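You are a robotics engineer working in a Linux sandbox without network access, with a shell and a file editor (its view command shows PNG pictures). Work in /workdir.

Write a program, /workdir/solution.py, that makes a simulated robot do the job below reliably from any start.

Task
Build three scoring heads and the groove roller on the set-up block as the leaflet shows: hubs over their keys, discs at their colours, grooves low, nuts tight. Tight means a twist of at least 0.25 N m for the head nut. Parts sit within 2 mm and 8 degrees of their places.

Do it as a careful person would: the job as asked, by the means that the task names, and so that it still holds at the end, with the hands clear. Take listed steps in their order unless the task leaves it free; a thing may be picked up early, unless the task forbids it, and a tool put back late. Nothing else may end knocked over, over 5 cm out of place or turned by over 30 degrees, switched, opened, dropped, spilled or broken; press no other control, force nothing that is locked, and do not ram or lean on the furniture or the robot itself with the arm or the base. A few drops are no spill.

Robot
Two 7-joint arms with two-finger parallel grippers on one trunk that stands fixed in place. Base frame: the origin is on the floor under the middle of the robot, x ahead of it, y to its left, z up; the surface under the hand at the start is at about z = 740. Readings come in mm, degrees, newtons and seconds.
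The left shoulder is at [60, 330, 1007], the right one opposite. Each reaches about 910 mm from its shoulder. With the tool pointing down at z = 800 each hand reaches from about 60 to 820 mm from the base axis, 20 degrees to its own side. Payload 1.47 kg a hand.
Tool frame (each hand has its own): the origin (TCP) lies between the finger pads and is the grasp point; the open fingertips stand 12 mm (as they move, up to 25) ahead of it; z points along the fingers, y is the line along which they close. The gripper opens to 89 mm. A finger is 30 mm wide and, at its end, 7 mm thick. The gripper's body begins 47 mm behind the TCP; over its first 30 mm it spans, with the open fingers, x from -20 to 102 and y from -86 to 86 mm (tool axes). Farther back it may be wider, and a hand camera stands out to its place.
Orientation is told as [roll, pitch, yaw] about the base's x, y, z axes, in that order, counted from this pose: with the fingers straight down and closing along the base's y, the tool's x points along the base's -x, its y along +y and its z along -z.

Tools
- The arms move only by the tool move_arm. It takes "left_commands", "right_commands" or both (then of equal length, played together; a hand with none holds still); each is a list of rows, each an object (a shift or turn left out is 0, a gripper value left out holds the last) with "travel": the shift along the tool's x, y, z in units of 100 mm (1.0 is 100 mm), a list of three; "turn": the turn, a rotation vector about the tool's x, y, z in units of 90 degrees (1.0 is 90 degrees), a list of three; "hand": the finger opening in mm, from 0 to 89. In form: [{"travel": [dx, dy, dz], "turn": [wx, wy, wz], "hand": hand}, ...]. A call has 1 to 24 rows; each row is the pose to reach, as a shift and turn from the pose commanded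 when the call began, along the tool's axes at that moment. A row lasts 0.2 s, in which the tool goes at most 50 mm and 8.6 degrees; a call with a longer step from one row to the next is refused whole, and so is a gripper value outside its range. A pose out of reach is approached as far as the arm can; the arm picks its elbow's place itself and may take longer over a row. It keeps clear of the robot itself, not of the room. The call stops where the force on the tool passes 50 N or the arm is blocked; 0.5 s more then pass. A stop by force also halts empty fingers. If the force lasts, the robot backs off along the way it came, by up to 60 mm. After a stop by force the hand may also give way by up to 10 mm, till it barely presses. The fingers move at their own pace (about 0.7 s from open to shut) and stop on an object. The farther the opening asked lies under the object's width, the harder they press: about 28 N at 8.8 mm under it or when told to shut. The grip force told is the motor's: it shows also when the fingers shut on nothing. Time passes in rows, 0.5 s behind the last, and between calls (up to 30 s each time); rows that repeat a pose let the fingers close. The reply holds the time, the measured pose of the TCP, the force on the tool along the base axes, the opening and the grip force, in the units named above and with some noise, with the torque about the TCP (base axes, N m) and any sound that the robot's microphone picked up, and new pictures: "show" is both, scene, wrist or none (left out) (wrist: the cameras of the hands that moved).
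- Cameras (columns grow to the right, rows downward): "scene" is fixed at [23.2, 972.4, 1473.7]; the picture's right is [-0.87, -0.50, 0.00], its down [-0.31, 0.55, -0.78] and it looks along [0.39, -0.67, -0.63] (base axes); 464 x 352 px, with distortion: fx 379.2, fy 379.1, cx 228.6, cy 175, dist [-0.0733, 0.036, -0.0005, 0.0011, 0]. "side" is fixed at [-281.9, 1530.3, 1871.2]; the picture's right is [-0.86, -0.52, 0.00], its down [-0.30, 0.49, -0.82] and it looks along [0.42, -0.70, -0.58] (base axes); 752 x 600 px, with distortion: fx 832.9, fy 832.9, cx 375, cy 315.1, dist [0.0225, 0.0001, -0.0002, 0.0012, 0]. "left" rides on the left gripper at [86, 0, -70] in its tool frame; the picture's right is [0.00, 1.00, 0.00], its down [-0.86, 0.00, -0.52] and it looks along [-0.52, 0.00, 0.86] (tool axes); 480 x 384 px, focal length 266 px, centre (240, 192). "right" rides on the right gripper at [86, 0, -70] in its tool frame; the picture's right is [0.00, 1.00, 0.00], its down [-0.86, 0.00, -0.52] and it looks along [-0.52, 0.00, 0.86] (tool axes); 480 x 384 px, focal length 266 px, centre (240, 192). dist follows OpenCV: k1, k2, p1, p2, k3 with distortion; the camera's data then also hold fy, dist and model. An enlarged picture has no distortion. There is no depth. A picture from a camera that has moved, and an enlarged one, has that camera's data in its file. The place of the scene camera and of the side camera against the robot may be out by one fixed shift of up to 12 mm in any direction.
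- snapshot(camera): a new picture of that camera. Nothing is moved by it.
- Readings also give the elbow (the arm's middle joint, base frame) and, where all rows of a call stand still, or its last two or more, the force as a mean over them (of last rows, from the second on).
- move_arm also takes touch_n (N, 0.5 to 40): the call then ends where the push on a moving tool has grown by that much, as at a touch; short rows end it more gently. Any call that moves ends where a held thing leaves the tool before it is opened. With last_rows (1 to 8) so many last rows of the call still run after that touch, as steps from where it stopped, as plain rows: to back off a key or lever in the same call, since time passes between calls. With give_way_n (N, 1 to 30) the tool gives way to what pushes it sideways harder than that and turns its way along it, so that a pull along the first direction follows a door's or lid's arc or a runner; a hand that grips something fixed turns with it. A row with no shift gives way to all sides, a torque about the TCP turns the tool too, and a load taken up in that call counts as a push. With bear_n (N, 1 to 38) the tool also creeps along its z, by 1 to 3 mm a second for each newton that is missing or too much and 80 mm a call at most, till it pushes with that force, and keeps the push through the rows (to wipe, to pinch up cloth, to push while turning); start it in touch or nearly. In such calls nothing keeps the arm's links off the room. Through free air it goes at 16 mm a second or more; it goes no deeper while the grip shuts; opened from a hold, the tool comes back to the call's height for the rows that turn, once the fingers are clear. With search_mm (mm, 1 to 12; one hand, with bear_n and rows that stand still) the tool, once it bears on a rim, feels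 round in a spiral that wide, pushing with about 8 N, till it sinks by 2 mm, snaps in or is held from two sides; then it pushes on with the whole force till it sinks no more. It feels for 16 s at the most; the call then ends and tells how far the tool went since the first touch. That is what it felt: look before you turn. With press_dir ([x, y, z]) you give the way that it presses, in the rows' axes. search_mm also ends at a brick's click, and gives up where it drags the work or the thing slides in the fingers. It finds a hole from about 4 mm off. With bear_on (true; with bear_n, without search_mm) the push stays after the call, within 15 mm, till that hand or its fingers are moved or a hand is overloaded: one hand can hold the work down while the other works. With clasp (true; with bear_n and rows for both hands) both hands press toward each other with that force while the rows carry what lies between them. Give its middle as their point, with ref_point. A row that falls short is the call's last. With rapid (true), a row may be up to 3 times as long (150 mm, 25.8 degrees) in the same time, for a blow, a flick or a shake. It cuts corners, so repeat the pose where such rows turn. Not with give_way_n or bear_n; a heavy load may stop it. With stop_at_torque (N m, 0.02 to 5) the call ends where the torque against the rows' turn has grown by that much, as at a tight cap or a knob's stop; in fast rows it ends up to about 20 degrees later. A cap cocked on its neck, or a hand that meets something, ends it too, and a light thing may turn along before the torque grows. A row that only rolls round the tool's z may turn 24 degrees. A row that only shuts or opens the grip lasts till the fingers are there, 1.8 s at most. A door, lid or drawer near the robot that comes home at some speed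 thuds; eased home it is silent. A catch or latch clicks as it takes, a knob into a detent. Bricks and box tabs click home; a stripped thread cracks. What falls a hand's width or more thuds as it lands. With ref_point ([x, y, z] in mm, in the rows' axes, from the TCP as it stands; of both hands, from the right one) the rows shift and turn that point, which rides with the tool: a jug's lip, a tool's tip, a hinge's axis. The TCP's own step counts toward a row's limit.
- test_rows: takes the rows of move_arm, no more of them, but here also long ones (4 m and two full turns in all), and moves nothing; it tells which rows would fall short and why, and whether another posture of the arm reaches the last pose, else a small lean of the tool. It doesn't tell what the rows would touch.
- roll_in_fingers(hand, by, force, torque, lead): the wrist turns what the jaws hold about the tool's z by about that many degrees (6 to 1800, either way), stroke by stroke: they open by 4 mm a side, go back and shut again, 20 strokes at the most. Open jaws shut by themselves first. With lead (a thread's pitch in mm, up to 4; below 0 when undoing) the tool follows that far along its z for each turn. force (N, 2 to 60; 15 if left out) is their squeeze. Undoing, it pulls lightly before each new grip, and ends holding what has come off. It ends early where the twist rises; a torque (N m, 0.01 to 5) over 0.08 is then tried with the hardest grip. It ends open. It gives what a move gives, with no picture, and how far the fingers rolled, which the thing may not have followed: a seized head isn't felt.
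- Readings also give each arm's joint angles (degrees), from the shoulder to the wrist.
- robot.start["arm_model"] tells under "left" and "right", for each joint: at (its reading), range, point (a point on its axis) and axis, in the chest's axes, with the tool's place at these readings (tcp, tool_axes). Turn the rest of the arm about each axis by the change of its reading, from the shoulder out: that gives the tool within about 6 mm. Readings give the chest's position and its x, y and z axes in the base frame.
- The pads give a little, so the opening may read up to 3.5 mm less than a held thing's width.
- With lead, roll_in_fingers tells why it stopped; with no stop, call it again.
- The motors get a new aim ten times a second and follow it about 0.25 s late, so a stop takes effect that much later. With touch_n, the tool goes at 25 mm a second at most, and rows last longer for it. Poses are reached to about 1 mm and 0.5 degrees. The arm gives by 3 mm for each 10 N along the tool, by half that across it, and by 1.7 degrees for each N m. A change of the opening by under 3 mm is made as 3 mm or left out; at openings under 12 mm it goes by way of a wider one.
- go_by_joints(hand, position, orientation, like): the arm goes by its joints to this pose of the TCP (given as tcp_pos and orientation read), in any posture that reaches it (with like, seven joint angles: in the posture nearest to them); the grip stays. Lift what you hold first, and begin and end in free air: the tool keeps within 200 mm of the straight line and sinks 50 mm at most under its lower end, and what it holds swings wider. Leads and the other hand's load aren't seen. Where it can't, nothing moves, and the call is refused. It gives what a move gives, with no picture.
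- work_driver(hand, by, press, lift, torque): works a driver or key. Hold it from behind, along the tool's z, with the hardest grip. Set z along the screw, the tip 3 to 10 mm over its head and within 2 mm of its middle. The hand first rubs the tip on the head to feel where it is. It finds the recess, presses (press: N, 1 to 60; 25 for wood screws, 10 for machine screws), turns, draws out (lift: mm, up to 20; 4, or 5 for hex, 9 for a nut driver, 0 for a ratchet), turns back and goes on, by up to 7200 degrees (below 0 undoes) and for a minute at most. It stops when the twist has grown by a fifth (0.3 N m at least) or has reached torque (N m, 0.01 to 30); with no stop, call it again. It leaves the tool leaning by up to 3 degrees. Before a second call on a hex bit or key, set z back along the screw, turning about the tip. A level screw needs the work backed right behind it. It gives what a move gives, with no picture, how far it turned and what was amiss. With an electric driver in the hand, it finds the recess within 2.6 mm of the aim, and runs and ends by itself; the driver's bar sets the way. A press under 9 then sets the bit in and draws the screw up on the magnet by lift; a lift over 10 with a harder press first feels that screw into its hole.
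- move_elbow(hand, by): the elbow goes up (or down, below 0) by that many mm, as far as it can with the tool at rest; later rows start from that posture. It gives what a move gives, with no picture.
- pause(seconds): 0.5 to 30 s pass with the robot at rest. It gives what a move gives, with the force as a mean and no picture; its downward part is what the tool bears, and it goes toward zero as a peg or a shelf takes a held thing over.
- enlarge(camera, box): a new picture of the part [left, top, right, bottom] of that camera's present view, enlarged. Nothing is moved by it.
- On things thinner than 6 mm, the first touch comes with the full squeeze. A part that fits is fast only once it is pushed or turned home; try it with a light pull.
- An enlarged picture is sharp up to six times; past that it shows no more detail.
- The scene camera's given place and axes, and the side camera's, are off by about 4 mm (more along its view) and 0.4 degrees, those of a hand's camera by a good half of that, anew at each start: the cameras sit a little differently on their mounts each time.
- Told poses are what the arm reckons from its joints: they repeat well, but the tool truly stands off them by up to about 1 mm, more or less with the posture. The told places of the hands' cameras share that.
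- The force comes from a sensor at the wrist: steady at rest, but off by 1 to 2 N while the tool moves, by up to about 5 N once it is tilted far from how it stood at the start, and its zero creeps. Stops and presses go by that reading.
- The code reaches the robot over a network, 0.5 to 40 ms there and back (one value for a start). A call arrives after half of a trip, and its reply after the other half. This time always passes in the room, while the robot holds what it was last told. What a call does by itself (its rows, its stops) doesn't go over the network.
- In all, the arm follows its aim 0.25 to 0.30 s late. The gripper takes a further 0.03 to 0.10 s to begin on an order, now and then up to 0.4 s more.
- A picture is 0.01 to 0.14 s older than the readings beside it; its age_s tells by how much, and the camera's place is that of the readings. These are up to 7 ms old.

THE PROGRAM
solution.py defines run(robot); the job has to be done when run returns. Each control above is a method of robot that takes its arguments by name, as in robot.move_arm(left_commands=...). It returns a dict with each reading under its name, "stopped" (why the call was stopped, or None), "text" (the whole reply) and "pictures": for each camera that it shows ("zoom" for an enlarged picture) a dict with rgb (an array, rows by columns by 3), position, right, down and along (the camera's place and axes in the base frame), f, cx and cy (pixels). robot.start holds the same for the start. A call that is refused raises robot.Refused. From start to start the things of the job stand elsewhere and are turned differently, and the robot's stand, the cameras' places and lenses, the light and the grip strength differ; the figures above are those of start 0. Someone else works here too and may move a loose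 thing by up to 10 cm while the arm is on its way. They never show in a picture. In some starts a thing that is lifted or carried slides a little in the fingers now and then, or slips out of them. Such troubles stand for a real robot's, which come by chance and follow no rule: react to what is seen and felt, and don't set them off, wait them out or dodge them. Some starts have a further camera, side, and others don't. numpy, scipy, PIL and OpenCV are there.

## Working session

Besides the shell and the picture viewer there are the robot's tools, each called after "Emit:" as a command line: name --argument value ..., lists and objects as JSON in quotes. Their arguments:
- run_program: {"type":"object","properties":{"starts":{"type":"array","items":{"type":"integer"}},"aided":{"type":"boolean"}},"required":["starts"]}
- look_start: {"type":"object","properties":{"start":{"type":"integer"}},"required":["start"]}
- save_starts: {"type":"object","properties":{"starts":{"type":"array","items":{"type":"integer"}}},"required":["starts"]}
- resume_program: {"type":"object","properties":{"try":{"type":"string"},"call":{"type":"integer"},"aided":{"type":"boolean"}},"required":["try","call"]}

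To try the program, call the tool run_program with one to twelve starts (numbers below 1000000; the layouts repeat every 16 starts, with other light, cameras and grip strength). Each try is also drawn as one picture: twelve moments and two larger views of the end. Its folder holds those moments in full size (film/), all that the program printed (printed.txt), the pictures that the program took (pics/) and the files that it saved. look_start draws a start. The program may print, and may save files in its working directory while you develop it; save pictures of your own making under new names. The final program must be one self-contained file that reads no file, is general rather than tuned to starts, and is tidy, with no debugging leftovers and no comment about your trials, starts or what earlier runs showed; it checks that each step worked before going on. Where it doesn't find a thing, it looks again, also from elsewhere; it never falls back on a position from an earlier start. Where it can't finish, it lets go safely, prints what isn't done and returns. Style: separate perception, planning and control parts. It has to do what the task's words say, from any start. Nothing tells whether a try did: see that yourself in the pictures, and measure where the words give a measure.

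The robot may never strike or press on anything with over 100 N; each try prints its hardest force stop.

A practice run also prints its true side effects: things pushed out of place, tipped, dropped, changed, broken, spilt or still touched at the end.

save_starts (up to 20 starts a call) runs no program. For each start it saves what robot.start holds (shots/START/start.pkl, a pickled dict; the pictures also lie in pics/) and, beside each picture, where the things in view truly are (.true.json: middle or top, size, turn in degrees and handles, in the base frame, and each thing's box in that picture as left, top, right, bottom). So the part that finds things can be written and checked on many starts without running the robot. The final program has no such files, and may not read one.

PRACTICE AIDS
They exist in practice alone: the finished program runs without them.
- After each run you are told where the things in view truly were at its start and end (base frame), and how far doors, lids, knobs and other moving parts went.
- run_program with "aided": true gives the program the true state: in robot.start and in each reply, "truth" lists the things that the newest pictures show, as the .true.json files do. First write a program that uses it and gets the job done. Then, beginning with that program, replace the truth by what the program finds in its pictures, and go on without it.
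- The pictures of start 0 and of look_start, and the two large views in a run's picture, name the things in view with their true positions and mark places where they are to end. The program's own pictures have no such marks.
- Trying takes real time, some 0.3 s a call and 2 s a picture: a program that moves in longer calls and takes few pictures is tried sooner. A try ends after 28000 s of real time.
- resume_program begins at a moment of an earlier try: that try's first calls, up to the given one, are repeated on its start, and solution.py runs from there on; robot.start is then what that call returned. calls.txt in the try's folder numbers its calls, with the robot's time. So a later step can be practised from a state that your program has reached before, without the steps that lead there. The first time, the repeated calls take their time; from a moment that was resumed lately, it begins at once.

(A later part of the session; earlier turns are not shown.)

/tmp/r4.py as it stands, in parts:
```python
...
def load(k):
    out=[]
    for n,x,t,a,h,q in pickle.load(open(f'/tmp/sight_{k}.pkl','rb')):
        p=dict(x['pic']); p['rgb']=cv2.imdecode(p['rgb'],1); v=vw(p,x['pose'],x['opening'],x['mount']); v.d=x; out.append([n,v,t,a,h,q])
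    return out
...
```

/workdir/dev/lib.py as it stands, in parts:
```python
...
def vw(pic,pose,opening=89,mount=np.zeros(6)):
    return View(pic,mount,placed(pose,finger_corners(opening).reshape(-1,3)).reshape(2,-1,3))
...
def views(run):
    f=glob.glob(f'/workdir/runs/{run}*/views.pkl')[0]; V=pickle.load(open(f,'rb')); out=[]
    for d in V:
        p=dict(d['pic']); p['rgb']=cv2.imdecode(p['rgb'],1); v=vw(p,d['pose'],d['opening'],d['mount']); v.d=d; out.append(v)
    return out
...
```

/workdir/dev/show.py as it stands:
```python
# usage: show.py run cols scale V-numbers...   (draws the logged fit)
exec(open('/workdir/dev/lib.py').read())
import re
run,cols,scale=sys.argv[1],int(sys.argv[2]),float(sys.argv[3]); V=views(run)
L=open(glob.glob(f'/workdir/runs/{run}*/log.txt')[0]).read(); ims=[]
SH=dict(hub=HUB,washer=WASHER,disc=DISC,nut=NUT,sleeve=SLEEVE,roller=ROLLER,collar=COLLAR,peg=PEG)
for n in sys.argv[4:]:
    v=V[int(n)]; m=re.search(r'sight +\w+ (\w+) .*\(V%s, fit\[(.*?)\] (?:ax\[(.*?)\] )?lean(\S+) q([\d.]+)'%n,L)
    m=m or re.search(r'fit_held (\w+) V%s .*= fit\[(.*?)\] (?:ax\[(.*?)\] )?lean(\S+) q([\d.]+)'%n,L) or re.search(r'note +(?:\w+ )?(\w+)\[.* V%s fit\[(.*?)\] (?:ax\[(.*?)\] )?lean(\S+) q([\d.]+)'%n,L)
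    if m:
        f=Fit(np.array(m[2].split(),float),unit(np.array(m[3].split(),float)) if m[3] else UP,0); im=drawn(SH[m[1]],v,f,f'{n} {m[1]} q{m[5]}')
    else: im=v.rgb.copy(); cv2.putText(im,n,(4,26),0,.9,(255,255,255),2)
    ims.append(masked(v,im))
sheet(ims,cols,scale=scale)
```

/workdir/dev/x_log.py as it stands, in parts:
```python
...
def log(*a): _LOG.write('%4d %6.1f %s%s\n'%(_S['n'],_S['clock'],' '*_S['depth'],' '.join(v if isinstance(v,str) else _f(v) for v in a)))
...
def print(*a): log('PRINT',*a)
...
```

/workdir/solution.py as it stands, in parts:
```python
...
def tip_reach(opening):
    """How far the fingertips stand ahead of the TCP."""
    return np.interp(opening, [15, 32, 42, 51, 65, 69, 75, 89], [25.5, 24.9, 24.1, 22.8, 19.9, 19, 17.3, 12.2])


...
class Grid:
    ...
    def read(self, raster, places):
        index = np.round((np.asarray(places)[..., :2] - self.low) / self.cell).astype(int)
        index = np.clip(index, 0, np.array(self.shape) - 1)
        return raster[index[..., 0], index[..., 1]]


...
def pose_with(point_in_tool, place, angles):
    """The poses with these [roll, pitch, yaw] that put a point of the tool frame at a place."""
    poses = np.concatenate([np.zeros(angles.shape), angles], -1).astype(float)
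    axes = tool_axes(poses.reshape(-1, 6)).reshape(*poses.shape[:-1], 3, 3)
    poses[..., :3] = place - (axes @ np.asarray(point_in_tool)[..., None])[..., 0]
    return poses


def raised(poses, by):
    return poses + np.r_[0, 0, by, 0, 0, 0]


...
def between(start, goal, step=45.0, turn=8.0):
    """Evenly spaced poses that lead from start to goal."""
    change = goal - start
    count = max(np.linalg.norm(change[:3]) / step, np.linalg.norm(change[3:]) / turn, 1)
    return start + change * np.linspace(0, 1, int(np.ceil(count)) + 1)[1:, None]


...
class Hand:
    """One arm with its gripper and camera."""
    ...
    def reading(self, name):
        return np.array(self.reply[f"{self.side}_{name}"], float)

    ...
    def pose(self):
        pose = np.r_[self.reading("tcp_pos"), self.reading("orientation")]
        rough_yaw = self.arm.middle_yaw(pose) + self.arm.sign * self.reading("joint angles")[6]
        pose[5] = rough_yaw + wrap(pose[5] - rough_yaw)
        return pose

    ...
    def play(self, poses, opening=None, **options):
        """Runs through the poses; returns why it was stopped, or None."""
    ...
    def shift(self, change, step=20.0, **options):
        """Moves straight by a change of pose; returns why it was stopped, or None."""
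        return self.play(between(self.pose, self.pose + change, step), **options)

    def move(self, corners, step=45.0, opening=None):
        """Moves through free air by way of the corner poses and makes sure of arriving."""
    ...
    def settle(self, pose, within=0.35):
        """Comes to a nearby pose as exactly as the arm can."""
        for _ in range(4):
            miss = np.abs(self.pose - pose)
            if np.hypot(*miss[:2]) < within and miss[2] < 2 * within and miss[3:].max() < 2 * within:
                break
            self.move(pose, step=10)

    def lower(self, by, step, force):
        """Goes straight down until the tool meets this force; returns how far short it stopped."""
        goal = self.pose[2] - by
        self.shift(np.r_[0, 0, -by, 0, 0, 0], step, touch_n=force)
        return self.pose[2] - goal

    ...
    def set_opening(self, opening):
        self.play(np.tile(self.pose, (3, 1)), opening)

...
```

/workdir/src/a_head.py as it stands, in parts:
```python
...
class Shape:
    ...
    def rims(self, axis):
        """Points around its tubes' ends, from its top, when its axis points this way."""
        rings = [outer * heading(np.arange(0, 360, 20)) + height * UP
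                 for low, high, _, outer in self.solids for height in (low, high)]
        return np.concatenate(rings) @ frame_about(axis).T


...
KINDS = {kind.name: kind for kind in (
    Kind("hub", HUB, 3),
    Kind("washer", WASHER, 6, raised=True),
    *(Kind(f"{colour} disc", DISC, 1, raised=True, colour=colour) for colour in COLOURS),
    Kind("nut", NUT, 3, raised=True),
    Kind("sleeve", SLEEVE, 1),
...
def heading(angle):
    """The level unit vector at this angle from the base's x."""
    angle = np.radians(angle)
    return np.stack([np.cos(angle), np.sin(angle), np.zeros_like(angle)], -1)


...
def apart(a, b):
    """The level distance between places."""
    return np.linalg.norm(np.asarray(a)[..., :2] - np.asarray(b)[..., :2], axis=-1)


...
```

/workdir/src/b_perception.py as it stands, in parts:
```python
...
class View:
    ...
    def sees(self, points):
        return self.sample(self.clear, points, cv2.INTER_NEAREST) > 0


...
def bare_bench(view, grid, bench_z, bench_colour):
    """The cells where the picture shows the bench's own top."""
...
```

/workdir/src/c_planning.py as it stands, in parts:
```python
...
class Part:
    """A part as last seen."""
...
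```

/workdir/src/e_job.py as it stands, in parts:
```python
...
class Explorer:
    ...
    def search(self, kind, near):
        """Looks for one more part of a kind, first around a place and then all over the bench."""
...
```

View /tmp/a.png

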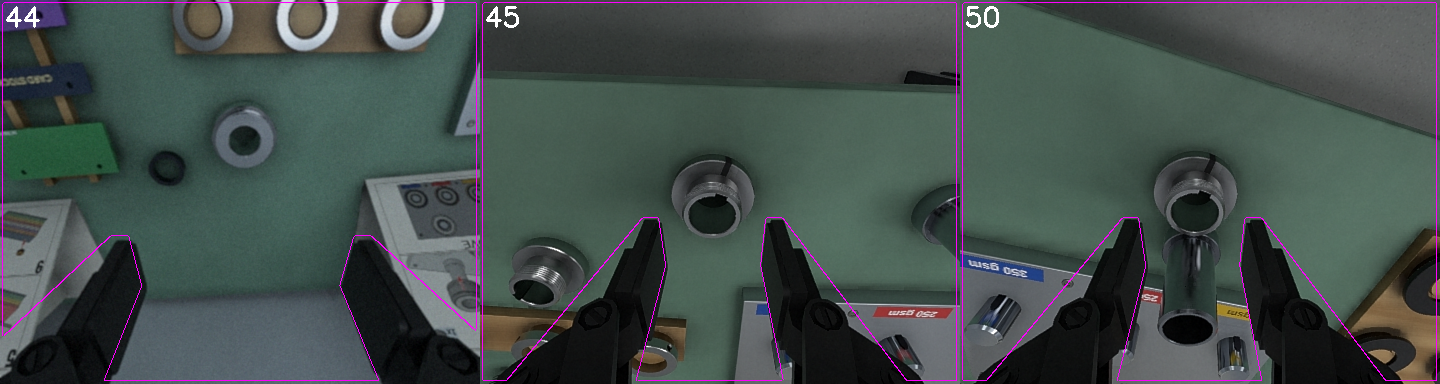

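```bash
cd /workdir; f() { awk -v a=$1 -v b=$2 '$1>=a && $1<=b' runs/018_start0/log.txt | sed 's/  */ /g; s/= None//' | grep -E "lower|set_open|>pick|fit_held|roll_in|settle" | cut -c1-165; }; f 352 359 | tail -5;  f 368 371 | tail -3; echo washer; f 252 264 | tail -9;  echo blue; f 472 479 | tail -4; echo nut; f 608 640 | grep -E "roll_in|settle" | head -12; grep -c roll_in runs/018_start0/log.txt; awk '$1>=222 && $1<=238' runs/018_start0/log.txt | sed 's/  */ /g; s/= None//' | grep -E "lower|fit_held|sight" | cut -c1-175;  python3 dev/show.py 018 4 .8 130 131 132 133 89 90 92 93
```

```text
 355 514.3 settle left [625.9 296.6 787.9 0.0 0.0 21.7]  miss[-0.141 -0.450 0.266 0.100 0.000 -0.267]
 356 516.1 lower left 15.77 3 4 = -0.13 pose[625.3 295.9 772.3 0.1 0.0 21.3] F[-0.400 -0.400 0.600] M-0.01 open80.7
 358 517.7 set_opening left 59  pose[627.6 296.3 777.5 -0.1 -0.3 21.4] F[-0.1 0.1 6.8] M-0.03 open59.3
 359 518.7 lower left -8 4 20 = -4.60 pose[625.3 296.5 780.9 0.0 -0.1 21.4] F[-0.400 -0.100 0.200] M0.00 open58.9
 368 532.3 lower left 15.17 3 4 = 0.07 pose[625.0 297.9 772.5 0.2 -0.1 21.8] F[-0.300 -0.200 0.700] M0.00 open80.7
 370 533.9 set_opening left 59  pose[627.1 298.4 777.2 -0.2 -0.6 21.8] F[-0.4 0.0 7.5] M-0.03 open59.3
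 371 535.7 lower left -8 4 20 = -5.60 pose[624.9 298.0 779.6 -0.1 -0.2 21.8] F[-0.4 -0.3 1.1] M-0.01 open58.9
washer
 255 376.8 settle left [424.2 315.0 775.9 0.0 0.0 22.7]  miss[0.033 -0.166 0.262 0.000 0.200 0.280]
 256 378.6 lower left 16.76 3 4 = -0.24 pose[424.7 315.0 759.2 0.0 0.1 23.0] F[-0.300 -0.300 0.600] M0.01 open76.8
 258 380.4 set_opening left 54.50  pose[425.1 314.9 760.4 0.0 0.1 23.0] F[-0.7 -0.1 3.5] M0.02 open64.4
 259 381.4 lower left -8 4 20 = -1.70 pose[424.1 315.0 766.7 0.1 0.2 23.0] F[-0.300 -0.200 -0.500] M0.00 open64.4
 262 387.2 fit_held washer V102 [546.7 220.2 795.9] [-0.004 0.003 1.000] = fit[546.7 221.0 794.7] ax[-0.004 0.003 1.000] lean0.3 q0.77 
 264 389.8 settle left [546.8 220.1 804.3 -0.0 0.1 12.4]  miss[0.171 0.252 0.370 0.400 -0.000 0.135]
blue
 475 673.5 settle left [626.2 494.3 788.5 0.0 0.0 41.2]  miss[0.039 -0.231 -0.334 -0.200 0.000 0.060]
 476 675.3 lower left 15.17 3 4 = 1.57 pose[626.5 494.3 774.6 -0.1 -0.1 41.4] F[-0.4 -0.6 3.0] M0.02 open81.1
 478 676.7 set_opening left 59  pose[627.3 499.3 780.6 0.1 -0.5 41.7] F[-3.0 2.8 11.5] M0.04 open57.7
 479 678.0 lower left -8 4 20 = -7.50 pose[626.7 493.9 781.1 -0.1 0.0 41.4] F[0.100 -0.200 0.700] M0.00 open59.3
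nut
 616 894.2 settle left [546.6 314.2 809.3 0.0 0.1 113.2]  miss[0.804 -0.084 0.124 0.100 0.200 0.302]
 618 925.5 ~roll_in_fingers [546.9 314.1 802.2] stops so far: 2, the hardest at 50 N | fingers rolled: 440.0 | strokes: 4
 619 926.4 settle left [546.4 314.6 801.4 0.0 0.0 33.2]  miss[0.118 0.507 -0.448 0.000 -0.100 0.000]
 620 964.6 ~roll_in_fingers [546.6 313.9 799.9] stops so far: 2, the hardest at 50 N | fingers rolled: 440.0 | strokes: 4
 621 965.6 settle left [546.4 314.6 799.6 0.0 0.0 133.0]  miss[-0.182 0.307 -0.014 -0.300 -0.200 0.000]
 622 995.7 ~roll_in_fingers [546.9 314.1 797.2] stops so far: 2, the hardest at 50 N | fingers rolled: 440.0 | strokes: 4
 626 999.6 settle left [546.4 314.6 798.4 0.0 0.0 53.1]  miss[-0.382 -0.693 0.743 0.000 -0.100 0.000]
 627 1024.3 ~roll_in_fingers [546.8 314.3 799.8] stops so far: 2, the hardest at 50 N | fingers rolled: 138.0 | strokes: 3 | stopped: the twist at the wrist rose to 
 634 1032.0 settle left [555.9 -80.1 798.0 0.0 0.0 100.5]  miss[0.071 0.085 0.337 -0.300 -0.200 -0.007]
13
 222 329.3 fit_held washer V89 [546.6 314.8 794.6] [0.002 0.001 1.000] = fit[545.9 314.9 794.1] ax[0.002 0.001 1.000] lean0.1 q0.76 
 224 332.4 lower left 3.80 1 2.50 = -0.00 pose[548.1 314.2 798.3 0.0 0.0 23.1] F[-0.400 -0.500 0.300] M0.00 open64.0
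 227 334.9 sight left washer [546.4 314.6 767.6] [0.000 0.000 1.000] 4 = (V90, fit[549.4 314.6 773.5] ax[0.100 -0.034 0.994] lean6.1 q0.41) 
 234 349.3 lower left 24.30 1.50 8 = 1.40 pose[546.9 313.9 791.6 0.0 0.0 53.3] F[-0.7 -0.6 3.2] M0.00 open38.2
 237 352.2 sight left washer [546.4 314.6 767.6] [0.000 0.000 1.000] 3 = (V93, fit[546.4 314.6 767.3] lean0.0 q0.80) 
```

View /tmp/a.png

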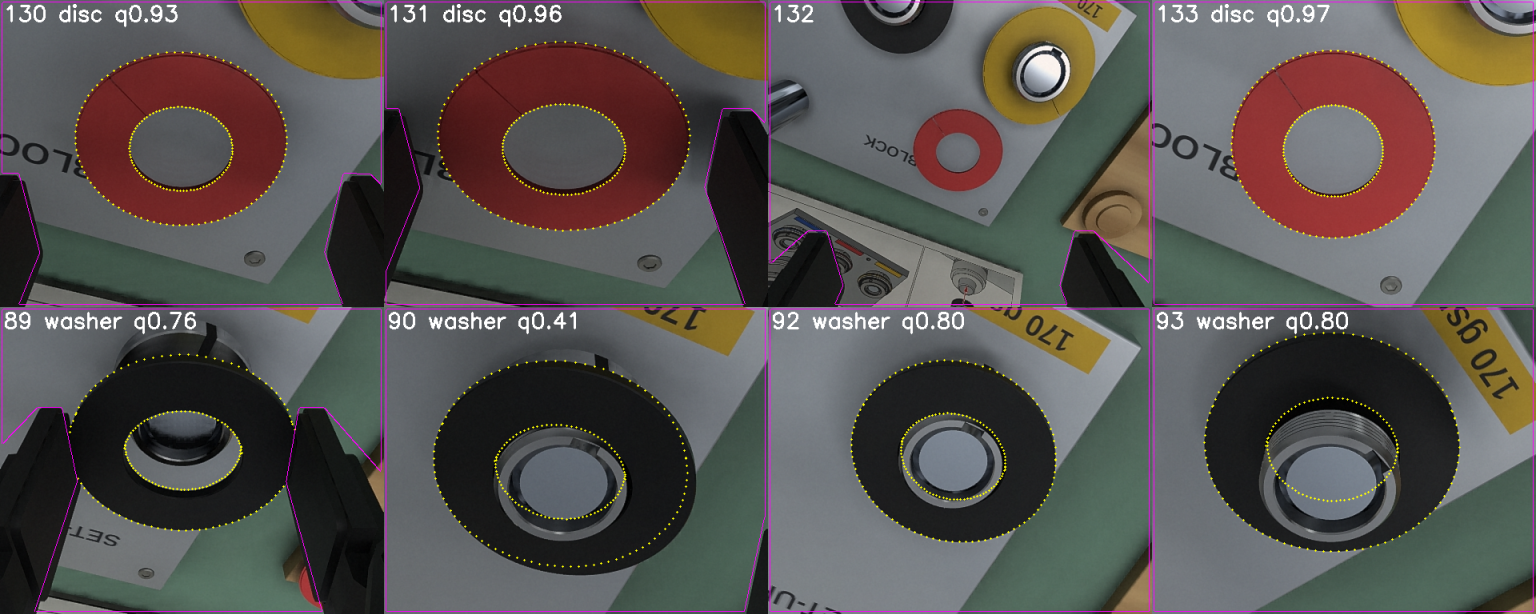

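```bash
cd /workdir; cat > /tmp/expA.py <<'E'


import pickle
def run(robot):
    out=open('log.txt','w',buffering=1)
    if 'arm_model' not in robot.start: out.write('no arm model\n')
    class R: pass
    r=R(); r.start=dict(pickle.load(open('/workdir/shots/0/start.pkl','rb'))); r.move_arm=robot.move_arm
    h=Hand(r,'left'); h.reply=robot.start; base=h.pose.copy()
    def st(t): out.write('  %s z%.1f tip%.1f open%.1f Fz%.1f grip%.0f %s\n'%(t,h.pose[2],h.pose[2]-tip_reach(h.opening),h.opening,h.reading('ft_force')[2],h.reading('grasp_force'),(h.reply['stopped'] or '')[:50]))
    def where():
        T=robot.snapshot(camera='left')['truth']; return np.array([t for t in T if t['name']=='red head disc'][0]['centre'])
    for bear,close,pitch in ((5,66,0),(12,66,0),(25,66,0),(12,59,0),(25,59,0),(12,66,12),(25,66,12),(0,66,0),(0,67.5,0)):
        h.move(raised(h.pose,20),opening=76); c=where(); out.write(f'bear {bear} close {close} pitch {pitch} at {c}\n')
        p=pose_with([0 if not pitch else -12,0,tip_reach(69)],np.r_[c[:2],754.2+(.6 if pitch else 0)],np.array([0,pitch,base[5]]))
        h.move(raised(p,6)); h.settle(p)
        if bear:
            h.play(np.tile(h.pose,(6,1)),bear_n=bear); st('borne')
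            h.play(np.tile(h.pose,(5,1)),close,bear_n=bear)
        else: h.set_opening(close)
        st('shut'); h.shift(np.r_[0,0,bear*.3+8,0,0,0],2); st('lifted'); out.write('  disc z %s\n'%where()[2])
        h.lower(12,1.5,3); h.set_opening(76)
E
cat src/[a-d]_*.py /tmp/expA.py > solution.py
```

```text
(no output)
```

Emit:
resume_program --try "018_start0" --call 357 --aided true

```text
start 0: the program ran to its end; ended at 636 s after 107 calls; force stops 0; side effects: groove sleeve on the floor; picture: runs/019_start0/film.png
truly, at the start (base frame, mm): head hub middle [403.0, 60.0, 754.0], turned -109.0 degrees; head washer middle [412.0, 629.0, 759.0], turned -87.0 degrees; yellow head disc middle [613.0, 543.0, 758.0], turned -87.0 degrees; head washer middle [418.0, 531.0, 759.0], turned -87.0 degrees; head hub middle [470.0, -59.0, 754.0], turned 20.0 degrees; head washer middle [423.0, 433.0, 759.0], turned -87.0 degrees; red head disc middle [619.0, 445.0, 758.0], turned -17.0 degrees; head washer middle [510.0, 635.0, 759.0], turned -87.0 degrees; head hub middle [428.0, -138.0, 754.0], turned 105.0 degrees; head washer middle [516.0, 537.0, 759.0], turned -87.0 degrees; blue head disc middle [608.0, 640.0, 758.0], turned 53.0 degrees; head washer middle [521.0, 439.0, 759.0], turned -87.0 degrees; bearing sleeve middle [437.0, 140.0, 773.0], turned -160.0 degrees; groove roller middle [656.0, -142.0, 760.0], turned 128.0 degrees; end collar middle [695.0, -237.0, 746.0], turned -58.0 degrees; head nut middle [563.0, 6.0, 761.0], turned -94.0 degrees
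truly, at the end (base frame, mm): head hub middle [547.0, 314.0, 768.0], turned -89.0 degrees; head washer middle [412.0, 629.0, 759.0], turned -87.0 degrees; yellow head disc middle [547.0, 314.0, 768.0], turned 150.0 degrees; head washer middle [418.0, 531.0, 759.0], turned -87.0 degrees; head hub middle [547.0, 220.0, 768.0], turned -90.0 degrees; head washer middle [547.0, 220.0, 765.0], turned -110.0 degrees; red head disc middle [623.0, 275.0, 755.0], turned -33.0 degrees; head washer middle [510.0, 635.0, 759.0], turned -87.0 degrees; head hub middle [547.0, 126.0, 768.0], turned -90.0 degrees; head washer middle [547.0, 126.0, 765.0], turned -133.0 degrees; blue head disc middle [608.0, 640.0, 758.0], turned 53.0 degrees; head washer middle [547.0, 314.0, 765.0], turned -164.0 degrees; bearing sleeve middle [484.0, 681.0, 18.0], turned 134.0 degrees; groove roller middle [656.0, -142.0, 760.0], turned 128.0 degrees; end collar middle [695.0, -237.0, 746.0], turned -58.0 degrees; head nut middle [563.0, 6.0, 761.0], turned -94.0 degrees
```

```bash
cd /workdir; cat runs/019_start0/log.txt | tr '\n' '|' | sed 's/|bear/\nbear/g; s/  */ /g'
```

```text
bear 5 close 66 pitch 0 at [627. 296. 755.]| borne z771.1 tip754.3 open76.4 Fz5.0 grip2 | shut z775.7 tip756.2 open66.7 Fz3.0 grip0 stopped in row 4 (left hand): the held thing left | lifted z784.6 tip765.1 open66.7 Fz0.4 grip0 | disc z 755.0
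bear 12 close 66 pitch 0 at [628. 293. 755.]| borne z771.5 tip754.2 open74.9 Fz4.3 grip0 | shut z776.4 tip756.4 open64.4 Fz11.9 grip5 | lifted z776.1 tip756.3 open65.5 Fz0.7 grip0 stopped in row 5 (left hand): the held thing left | disc z 755.0
bear 25 close 66 pitch 0 at [628. 291. 755.]| borne z769.3 tip753.5 open79.2 Fz20.5 grip9 | shut z773.6 tip754.8 open69.8 Fz24.2 grip12 | lifted z774.9 tip755.8 open68.6 Fz0.5 grip0 stopped in row 5 (left hand): the held thing left | disc z 755.0
bear 12 close 59 pitch 0 at [630. 289. 755.]| borne z771.8 tip754.1 open73.7 Fz11.6 grip4 | shut z777.6 tip756.2 open57.7 Fz13.2 grip5 | lifted z780.3 tip759.1 open58.9 Fz0.2 grip0 stopped in row 6 (left hand): the held thing left | disc z 755.0
bear 25 close 59 pitch 0 at [629. 287. 755.]| borne z768.2 tip753.0 open80.7 Fz20.2 grip11 | shut z776.3 tip755.5 open60.5 Fz19.2 grip2 | lifted z777.7 tip756.5 open58.9 Fz3.1 grip0 stopped in row 8 (left hand): the held thing left | disc z 755.0
bear 12 close 66 pitch 12 at [628. 283. 755.]| borne z774.7 tip756.8 open72.9 Fz4.3 grip0 | shut z776.2 tip757.0 open67.9 Fz11.9 grip16 | lifted z781.0 tip761.8 open67.9 Fz0.3 grip16 | disc z 760.0
bear 25 close 66 pitch 12 at [625. 281. 755.]| borne z774.0 tip756.3 open73.7 Fz21.8 grip0 | shut z775.8 tip756.6 open67.9 Fz27.4 grip15 | lifted z776.5 tip757.3 open67.9 Fz4.5 grip15 | disc z 755.0
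bear 0 close 66 pitch 0 at [621. 279. 755.]| shut z775.4 tip755.8 open66.3 Fz4.5 grip0 | lifted z781.3 tip761.6 open65.9 Fz0.4 grip0 | disc z 755.0
bear 0 close 67.5 pitch 0 at [623. 276. 755.]| shut z774.5 tip755.2 open67.5 Fz3.4 grip1 | lifted z781.0 tip761.6 open67.1 Fz0.6 grip0 | disc z 755.0|
```

```bash
cd /workdir; python3 - <<'E'
s=open('/tmp/expA.py').read()
a=s.index("    for bear,close,pitch")
s=s[:a]+'''    for bear,close,pitch,cr,yaw in ((10,66,12,12,0),(10,66,-12,12,0),(10,59,12,12,0),(10,66,6,12,0),(10,66,20,13,0),(5,66,12,12,0),(0,66,12,12,0),(10,66,12,14,-30),(10,66,12,9,-30),(10,66,0,12,0),(10,66,-20,13,0),(10,66,-8,13,-30),(10,59,-12,12,-30),(10,66,12,12,-60)):
        h.move(raised(h.pose,40),opening=77); c=where(); out.write(f'bear {bear} close {close} pitch {pitch} cr {cr} yaw {yaw} at {c}\\n')
        sg=1 if pitch>=0 else -1; ang=np.array([0,pitch,base[5]+yaw])
        def P(xy): return pose_with([-cr*sg,0,tip_reach(69)],np.r_[xy,754.0+(14.5-cr)*abs(np.sin(np.radians(pitch)))],ang)
        p=P(c[:2]); h.move([raised(p,40),raised(p,6)]); h.settle(p)
        if bear:
            h.play(np.tile(h.pose,(6,1)),bear_n=bear)
            h.play(np.tile(h.pose,(5,1)),close,bear_n=bear)
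        else: h.set_opening(close)
        st('shut'); h.play(between(h.pose,raised(p,14),3))
        if h.opening>67:
            h.play(np.array([p+[x,y,14,0,0,0] for x,y in ((0,-12),(12,-12),(12,0),(0,0),(0,0))])); st('shaken'); out.write('  disc z %s\\n'%where()[2])
            h.set_opening(59); st('squeezed')
            q=P([622,285]); h.move(raised(q,8)); h.lower(12,1.5,3)
        h.set_opening(77)
'''
open('/tmp/expA.py','w').write(s)
E
cat src/[a-d]_*.py /tmp/expA.py > solution.py
```

```text
(no output)
```

Emit:
resume_program --try "018_start0" --call 357 --aided true

```text
start 0: the program ran to its end; ended at 759 s after 198 calls; force stops 0; side effects: groove sleeve on the floor; picture: runs/020_start0/film.png
truly, at the start (base frame, mm): head hub middle [403.0, 60.0, 754.0], turned -109.0 degrees; head washer middle [412.0, 629.0, 759.0], turned -87.0 degrees; yellow head disc middle [613.0, 543.0, 758.0], turned -87.0 degrees; head washer middle [418.0, 531.0, 759.0], turned -87.0 degrees; head hub middle [470.0, -59.0, 754.0], turned 20.0 degrees; head washer middle [423.0, 433.0, 759.0], turned -87.0 degrees; red head disc middle [619.0, 445.0, 758.0], turned -17.0 degrees; head washer middle [510.0, 635.0, 759.0], turned -87.0 degrees; head hub middle [428.0, -138.0, 754.0], turned 105.0 degrees; head washer middle [516.0, 537.0, 759.0], turned -87.0 degrees; blue head disc middle [608.0, 640.0, 758.0], turned 53.0 degrees; head washer middle [521.0, 439.0, 759.0], turned -87.0 degrees; bearing sleeve middle [437.0, 140.0, 773.0], turned -160.0 degrees; groove roller middle [656.0, -142.0, 760.0], turned 128.0 degrees; end collar middle [695.0, -237.0, 746.0], turned -58.0 degrees; head nut middle [563.0, 6.0, 761.0],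 turned -94.0 degrees
truly, at the end (base frame, mm): head hub middle [547.0, 314.0, 768.0], turned -91.0 degrees; head washer middle [412.0, 629.0, 759.0], turned -87.0 degrees; yellow head disc middle [547.0, 314.0, 768.0], turned 126.0 degrees; head washer middle [418.0, 531.0, 759.0], turned -87.0 degrees; head hub middle [547.0, 220.0, 768.0], turned -90.0 degrees; head washer middle [547.0, 220.0, 765.0], turned -110.0 degrees; red head disc middle [622.0, 285.0, 755.0], turned -32.0 degrees; head washer middle [510.0, 635.0, 759.0], turned -87.0 degrees; head hub middle [547.0, 126.0, 768.0], turned -90.0 degrees; head washer middle [547.0, 126.0, 765.0], turned -133.0 degrees; blue head disc middle [608.0, 640.0, 758.0], turned 53.0 degrees; head washer middle [547.0, 314.0, 765.0], turned -178.0 degrees; groove roller middle [656.0, -142.0, 760.0], turned 128.0 degrees; end collar middle [695.0, -237.0, 746.0], turned -58.0 degrees; head nut middle [563.0, 6.0, 761.0], turned -94.0 degrees; head nut middle [556.0, -81.0, 761.0], turned -94.0 degrees
```

```bash
cd /workdir; cat runs/020_start0/log.txt | tr '\n' '|' | sed 's/|bear/\nbear/g; s/  */ /g; s/stopped in row [0-9]* (left hand): the held thing left/LEFT/g; s/ z7[0-9.]* tip/ tip/g'
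```

```text
bear 10 close 66 pitch 12 cr 12 yaw 0 at [627. 296. 755.]| shut tip757.1 open67.9 Fz11.0 grip17 | shaken tip770.2 open67.9 Fz0.7 grip16 | disc z 768.0| squeezed tip770.2 open67.9 Fz0.7 grip28 
bear 10 close 66 pitch -12 cr 12 yaw 0 at [621. 283. 755.]| shut tip757.2 open67.9 Fz10.0 grip18 | shaken tip770.5 open67.9 Fz0.8 grip18 | disc z 768.0| squeezed tip770.5 open67.9 Fz0.7 grip27 
bear 10 close 59 pitch 12 cr 12 yaw 0 at [620. 284. 755.]| shut tip757.2 open67.9 Fz8.9 grip27 | shaken tip770.6 open67.9 Fz0.7 grip28 | disc z 768.0| squeezed tip770.6 open67.9 Fz0.6 grip27 
bear 10 close 66 pitch 6 cr 12 yaw 0 at [622. 284. 755.]| shut tip755.7 open67.9 Fz10.7 grip15 | shaken tip769.7 open67.9 Fz0.4 grip16 | disc z 769.0| squeezed tip769.9 open67.9 Fz0.6 grip27 
bear 10 close 66 pitch 20 cr 13 yaw 0 at [620. 284. 755.]| shut tip758.4 open67.9 Fz9.5 grip19 | shaken tip771.4 open67.9 Fz0.6 grip17 | disc z 768.0| squeezed tip771.3 open67.9 Fz0.6 grip27 
bear 5 close 66 pitch 12 cr 12 yaw 0 at [622. 284. 755.]| shut tip757.0 open67.9 Fz5.8 grip16 | shaken tip769.8 open67.9 Fz0.4 grip17 | disc z 768.0| squeezed tip769.8 open67.9 Fz0.5 grip27 
bear 0 close 66 pitch 12 cr 12 yaw 0 at [621. 284. 755.]| shut tip757.3 open67.9 Fz3.7 grip17 | shaken tip770.2 open67.9 Fz0.7 grip17 | disc z 768.0| squeezed tip769.9 open67.9 Fz0.3 grip27 
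bear 10 close 66 pitch 12 cr 14 yaw -30 at [622. 285. 755.]| shut tip756.7 open67.9 Fz10.3 grip17 | shaken tip769.9 open67.9 Fz0.6 grip16 | disc z 768.0| squeezed tip770.0 open67.9 Fz0.6 grip27 
bear 10 close 66 pitch 12 cr 9 yaw -30 at [621. 285. 755.]| shut tip756.8 open67.1 Fz9.1 grip15 
bear 10 close 66 pitch 0 cr 12 yaw 0 at [616. 286. 755.]| shut tip754.0 open67.9 Fz9.7 grip4 
bear 10 close 66 pitch -20 cr 13 yaw 0 at [615. 288. 755.]| shut tip758.2 open67.9 Fz10.3 grip16 | shaken tip772.0 open67.9 Fz0.4 grip15 | disc z 769.0| squeezed tip772.0 open67.9 Fz0.3 grip27 
bear 10 close 66 pitch -8 cr 13 yaw -30 at [619. 283. 755.]| shut tip756.0 open67.9 Fz9.6 grip18 | shaken tip769.5 open67.9 Fz0.5 grip17 | disc z 769.0| squeezed tip769.5 open67.9 Fz0.4 grip27 
bear 10 close 59 pitch -12 cr 12 yaw -30 at [620. 284. 755.]| shut tip757.1 open67.9 Fz10.2 grip27 | shaken tip770.4 open67.9 Fz0.5 grip28 | disc z 769.0| squeezed tip770.6 open67.9 Fz0.2 grip27 
bear 10 close 66 pitch 12 cr 12 yaw -60 at [619. 285. 755.]| shut tip756.6 open67.9 Fz10.1 grip17 | shaken tip770.1 open67.9 Fz0.3 grip18 | disc z 769.0| squeezed tip770.2 open67.9 Fz0.5 grip27 |
```

```bash
cd /workdir; cat > /tmp/g1.py <<'E'
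exec(open('/workdir/dev/lib.py').read())
import re,collections
R=collections.defaultdict(list); rng=np.random.default_rng(0)
class Pts:
    def __init__(s,p): s.p=p
    def at_height(s,z): return s.p
def feat(v,part,col):
    sh=part.kind.shape
    P=np.concatenate([part.top+sh.rims(part.axis)*[k,k,1] for k in (1,.85)])
    seen=v.sees(P)
    if seen.mean()<.6: return None
    b=bare_bench(v,Pts(P),0,col); return b.sum()/seen.sum()
for run in ('016_start2','017_start16','017_start19','017_start20','017_start22','018_start0'):
    V=pickle.load(open(f'runs/{run}/views.pkl','rb')); L=open(f'runs/{run}/log.txt').read()
    first=int(re.search(r'(\d+) +\S+ >fit',L)[1])
    parts=[Part(KINDS[m[2]],np.array(m[3].split(),float)) for m in re.finditer(r'(\d+) +\S+ +note +(hub|sleeve|roller|collar)\[(.*?)\]',L) if int(m[1])<=first]
    picks=[(int(m[1]),np.array(m[2].split(),float)) for m in re.finditer(r'(\d+) +\S+ +>pick +\w+ carry \S+ [a-z ]+\[(.*?)\]',L)]
    col={}
    for i,d in enumerate(V):
        if d['pic']['f']>300 or d['call']<30 or d['call']>420: continue
        p=dict(d['pic']); p['rgb']=cv2.imdecode(p['rgb'],1); v=vw(p,d['pose'],d['opening'],d['mount']); side=tuple(d['mount'].round(1)) if d['mount'].any() else 'r'
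        if side not in col:
            px=v.rgb.reshape(-1,3).astype(np.float32); col[side]=np.median(px[(px[:,1]>1.15*px[:,0])&(px[:,1]>1.03*px[:,2])&(px[:,1]>50)],0)
        for part in parts:
            taken=[c for c,t in picks if apart(t,part.top)<15]
            f=feat(v,part,col[side]); dist=np.linalg.norm(part.top-v.origin)
            if f is None or dist>450: continue
            gone=bool(taken) and d['call']>taken[0]+9
            R[part.kind.name,gone].append((round(f,2),run[4:],i))
            if not gone:
                for mv in (20,35,50):
                    f=feat(v,Part(part.kind,part.top+mv*heading(rng.uniform(0,360))),col[side])
                    if f is not None: R[part.kind.name,mv].append((round(f,2),))
for k in sorted(R,key=str):
    r=sorted(R[k]); print(k,len(r),np.percentile([x[0] for x in r],[0,10,50,90,100]).round(2),[(float(a),b,c) for a,b,c in r[-4:]] if k[1] is False else '')
E
python3 /tmp/g1.py
```

```text
('collar', 20) 15 [0.57 0.59 0.67 0.81 0.82] 
('collar', 35) 14 [0.5  0.69 0.8  0.83 0.97] 
('collar', 50) 14 [0.58 0.71 1.   1.   1.  ] 
('collar', False) 17 [0.03 0.05 0.18 0.28 0.39] [(0.28, 'start16', 41), (0.28, 'start20', 42), (0.29, 'start22', 35), (0.39, 'start19', 123)]
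('hub', 20) 58 [0.18 0.36 0.56 0.63 0.68] 
('hub', 35) 57 [0.52 0.66 0.77 0.9  0.91] 
('hub', 50) 50 [0.44 0.75 0.98 1.   1.  ] 
('hub', False) 60 [0.   0.02 0.06 0.13 0.3 ] [(0.15, 'start0', 36), (0.16, 'start19', 35), (0.18, 'start19', 41), (0.3, 'start19', 54)]
('hub', True) 22 [0.86 0.99 1.   1.   1.  ] 
('roller', 20) 16 [0.2  0.4  0.54 0.6  0.64] 
('roller', 35) 16 [0.4  0.52 0.66 0.7  0.71] 
('roller', 50) 17 [0.51 0.54 0.73 0.81 0.83] 
('roller', False) 19 [0.09 0.13 0.21 0.31 0.38] [(0.31, 'start0', 36), (0.31, 'start22', 35), (0.32, 'start20', 138), (0.38, 'start19', 104)]
('sleeve', 20) 17 [0.29 0.34 0.7  0.82 0.83] 
('sleeve', 35) 15 [0.2  0.56 0.81 0.92 0.98] 
('sleeve', 50) 12 [0.01 0.47 0.76 1.   1.  ] 
('sleeve', False) 18 [0.14 0.17 0.36 0.57 0.78] [(0.52, 'start16', 35), (0.52, 'start19', 123), (0.68, 'start0', 45), (0.78, 'start0', 50)]
```

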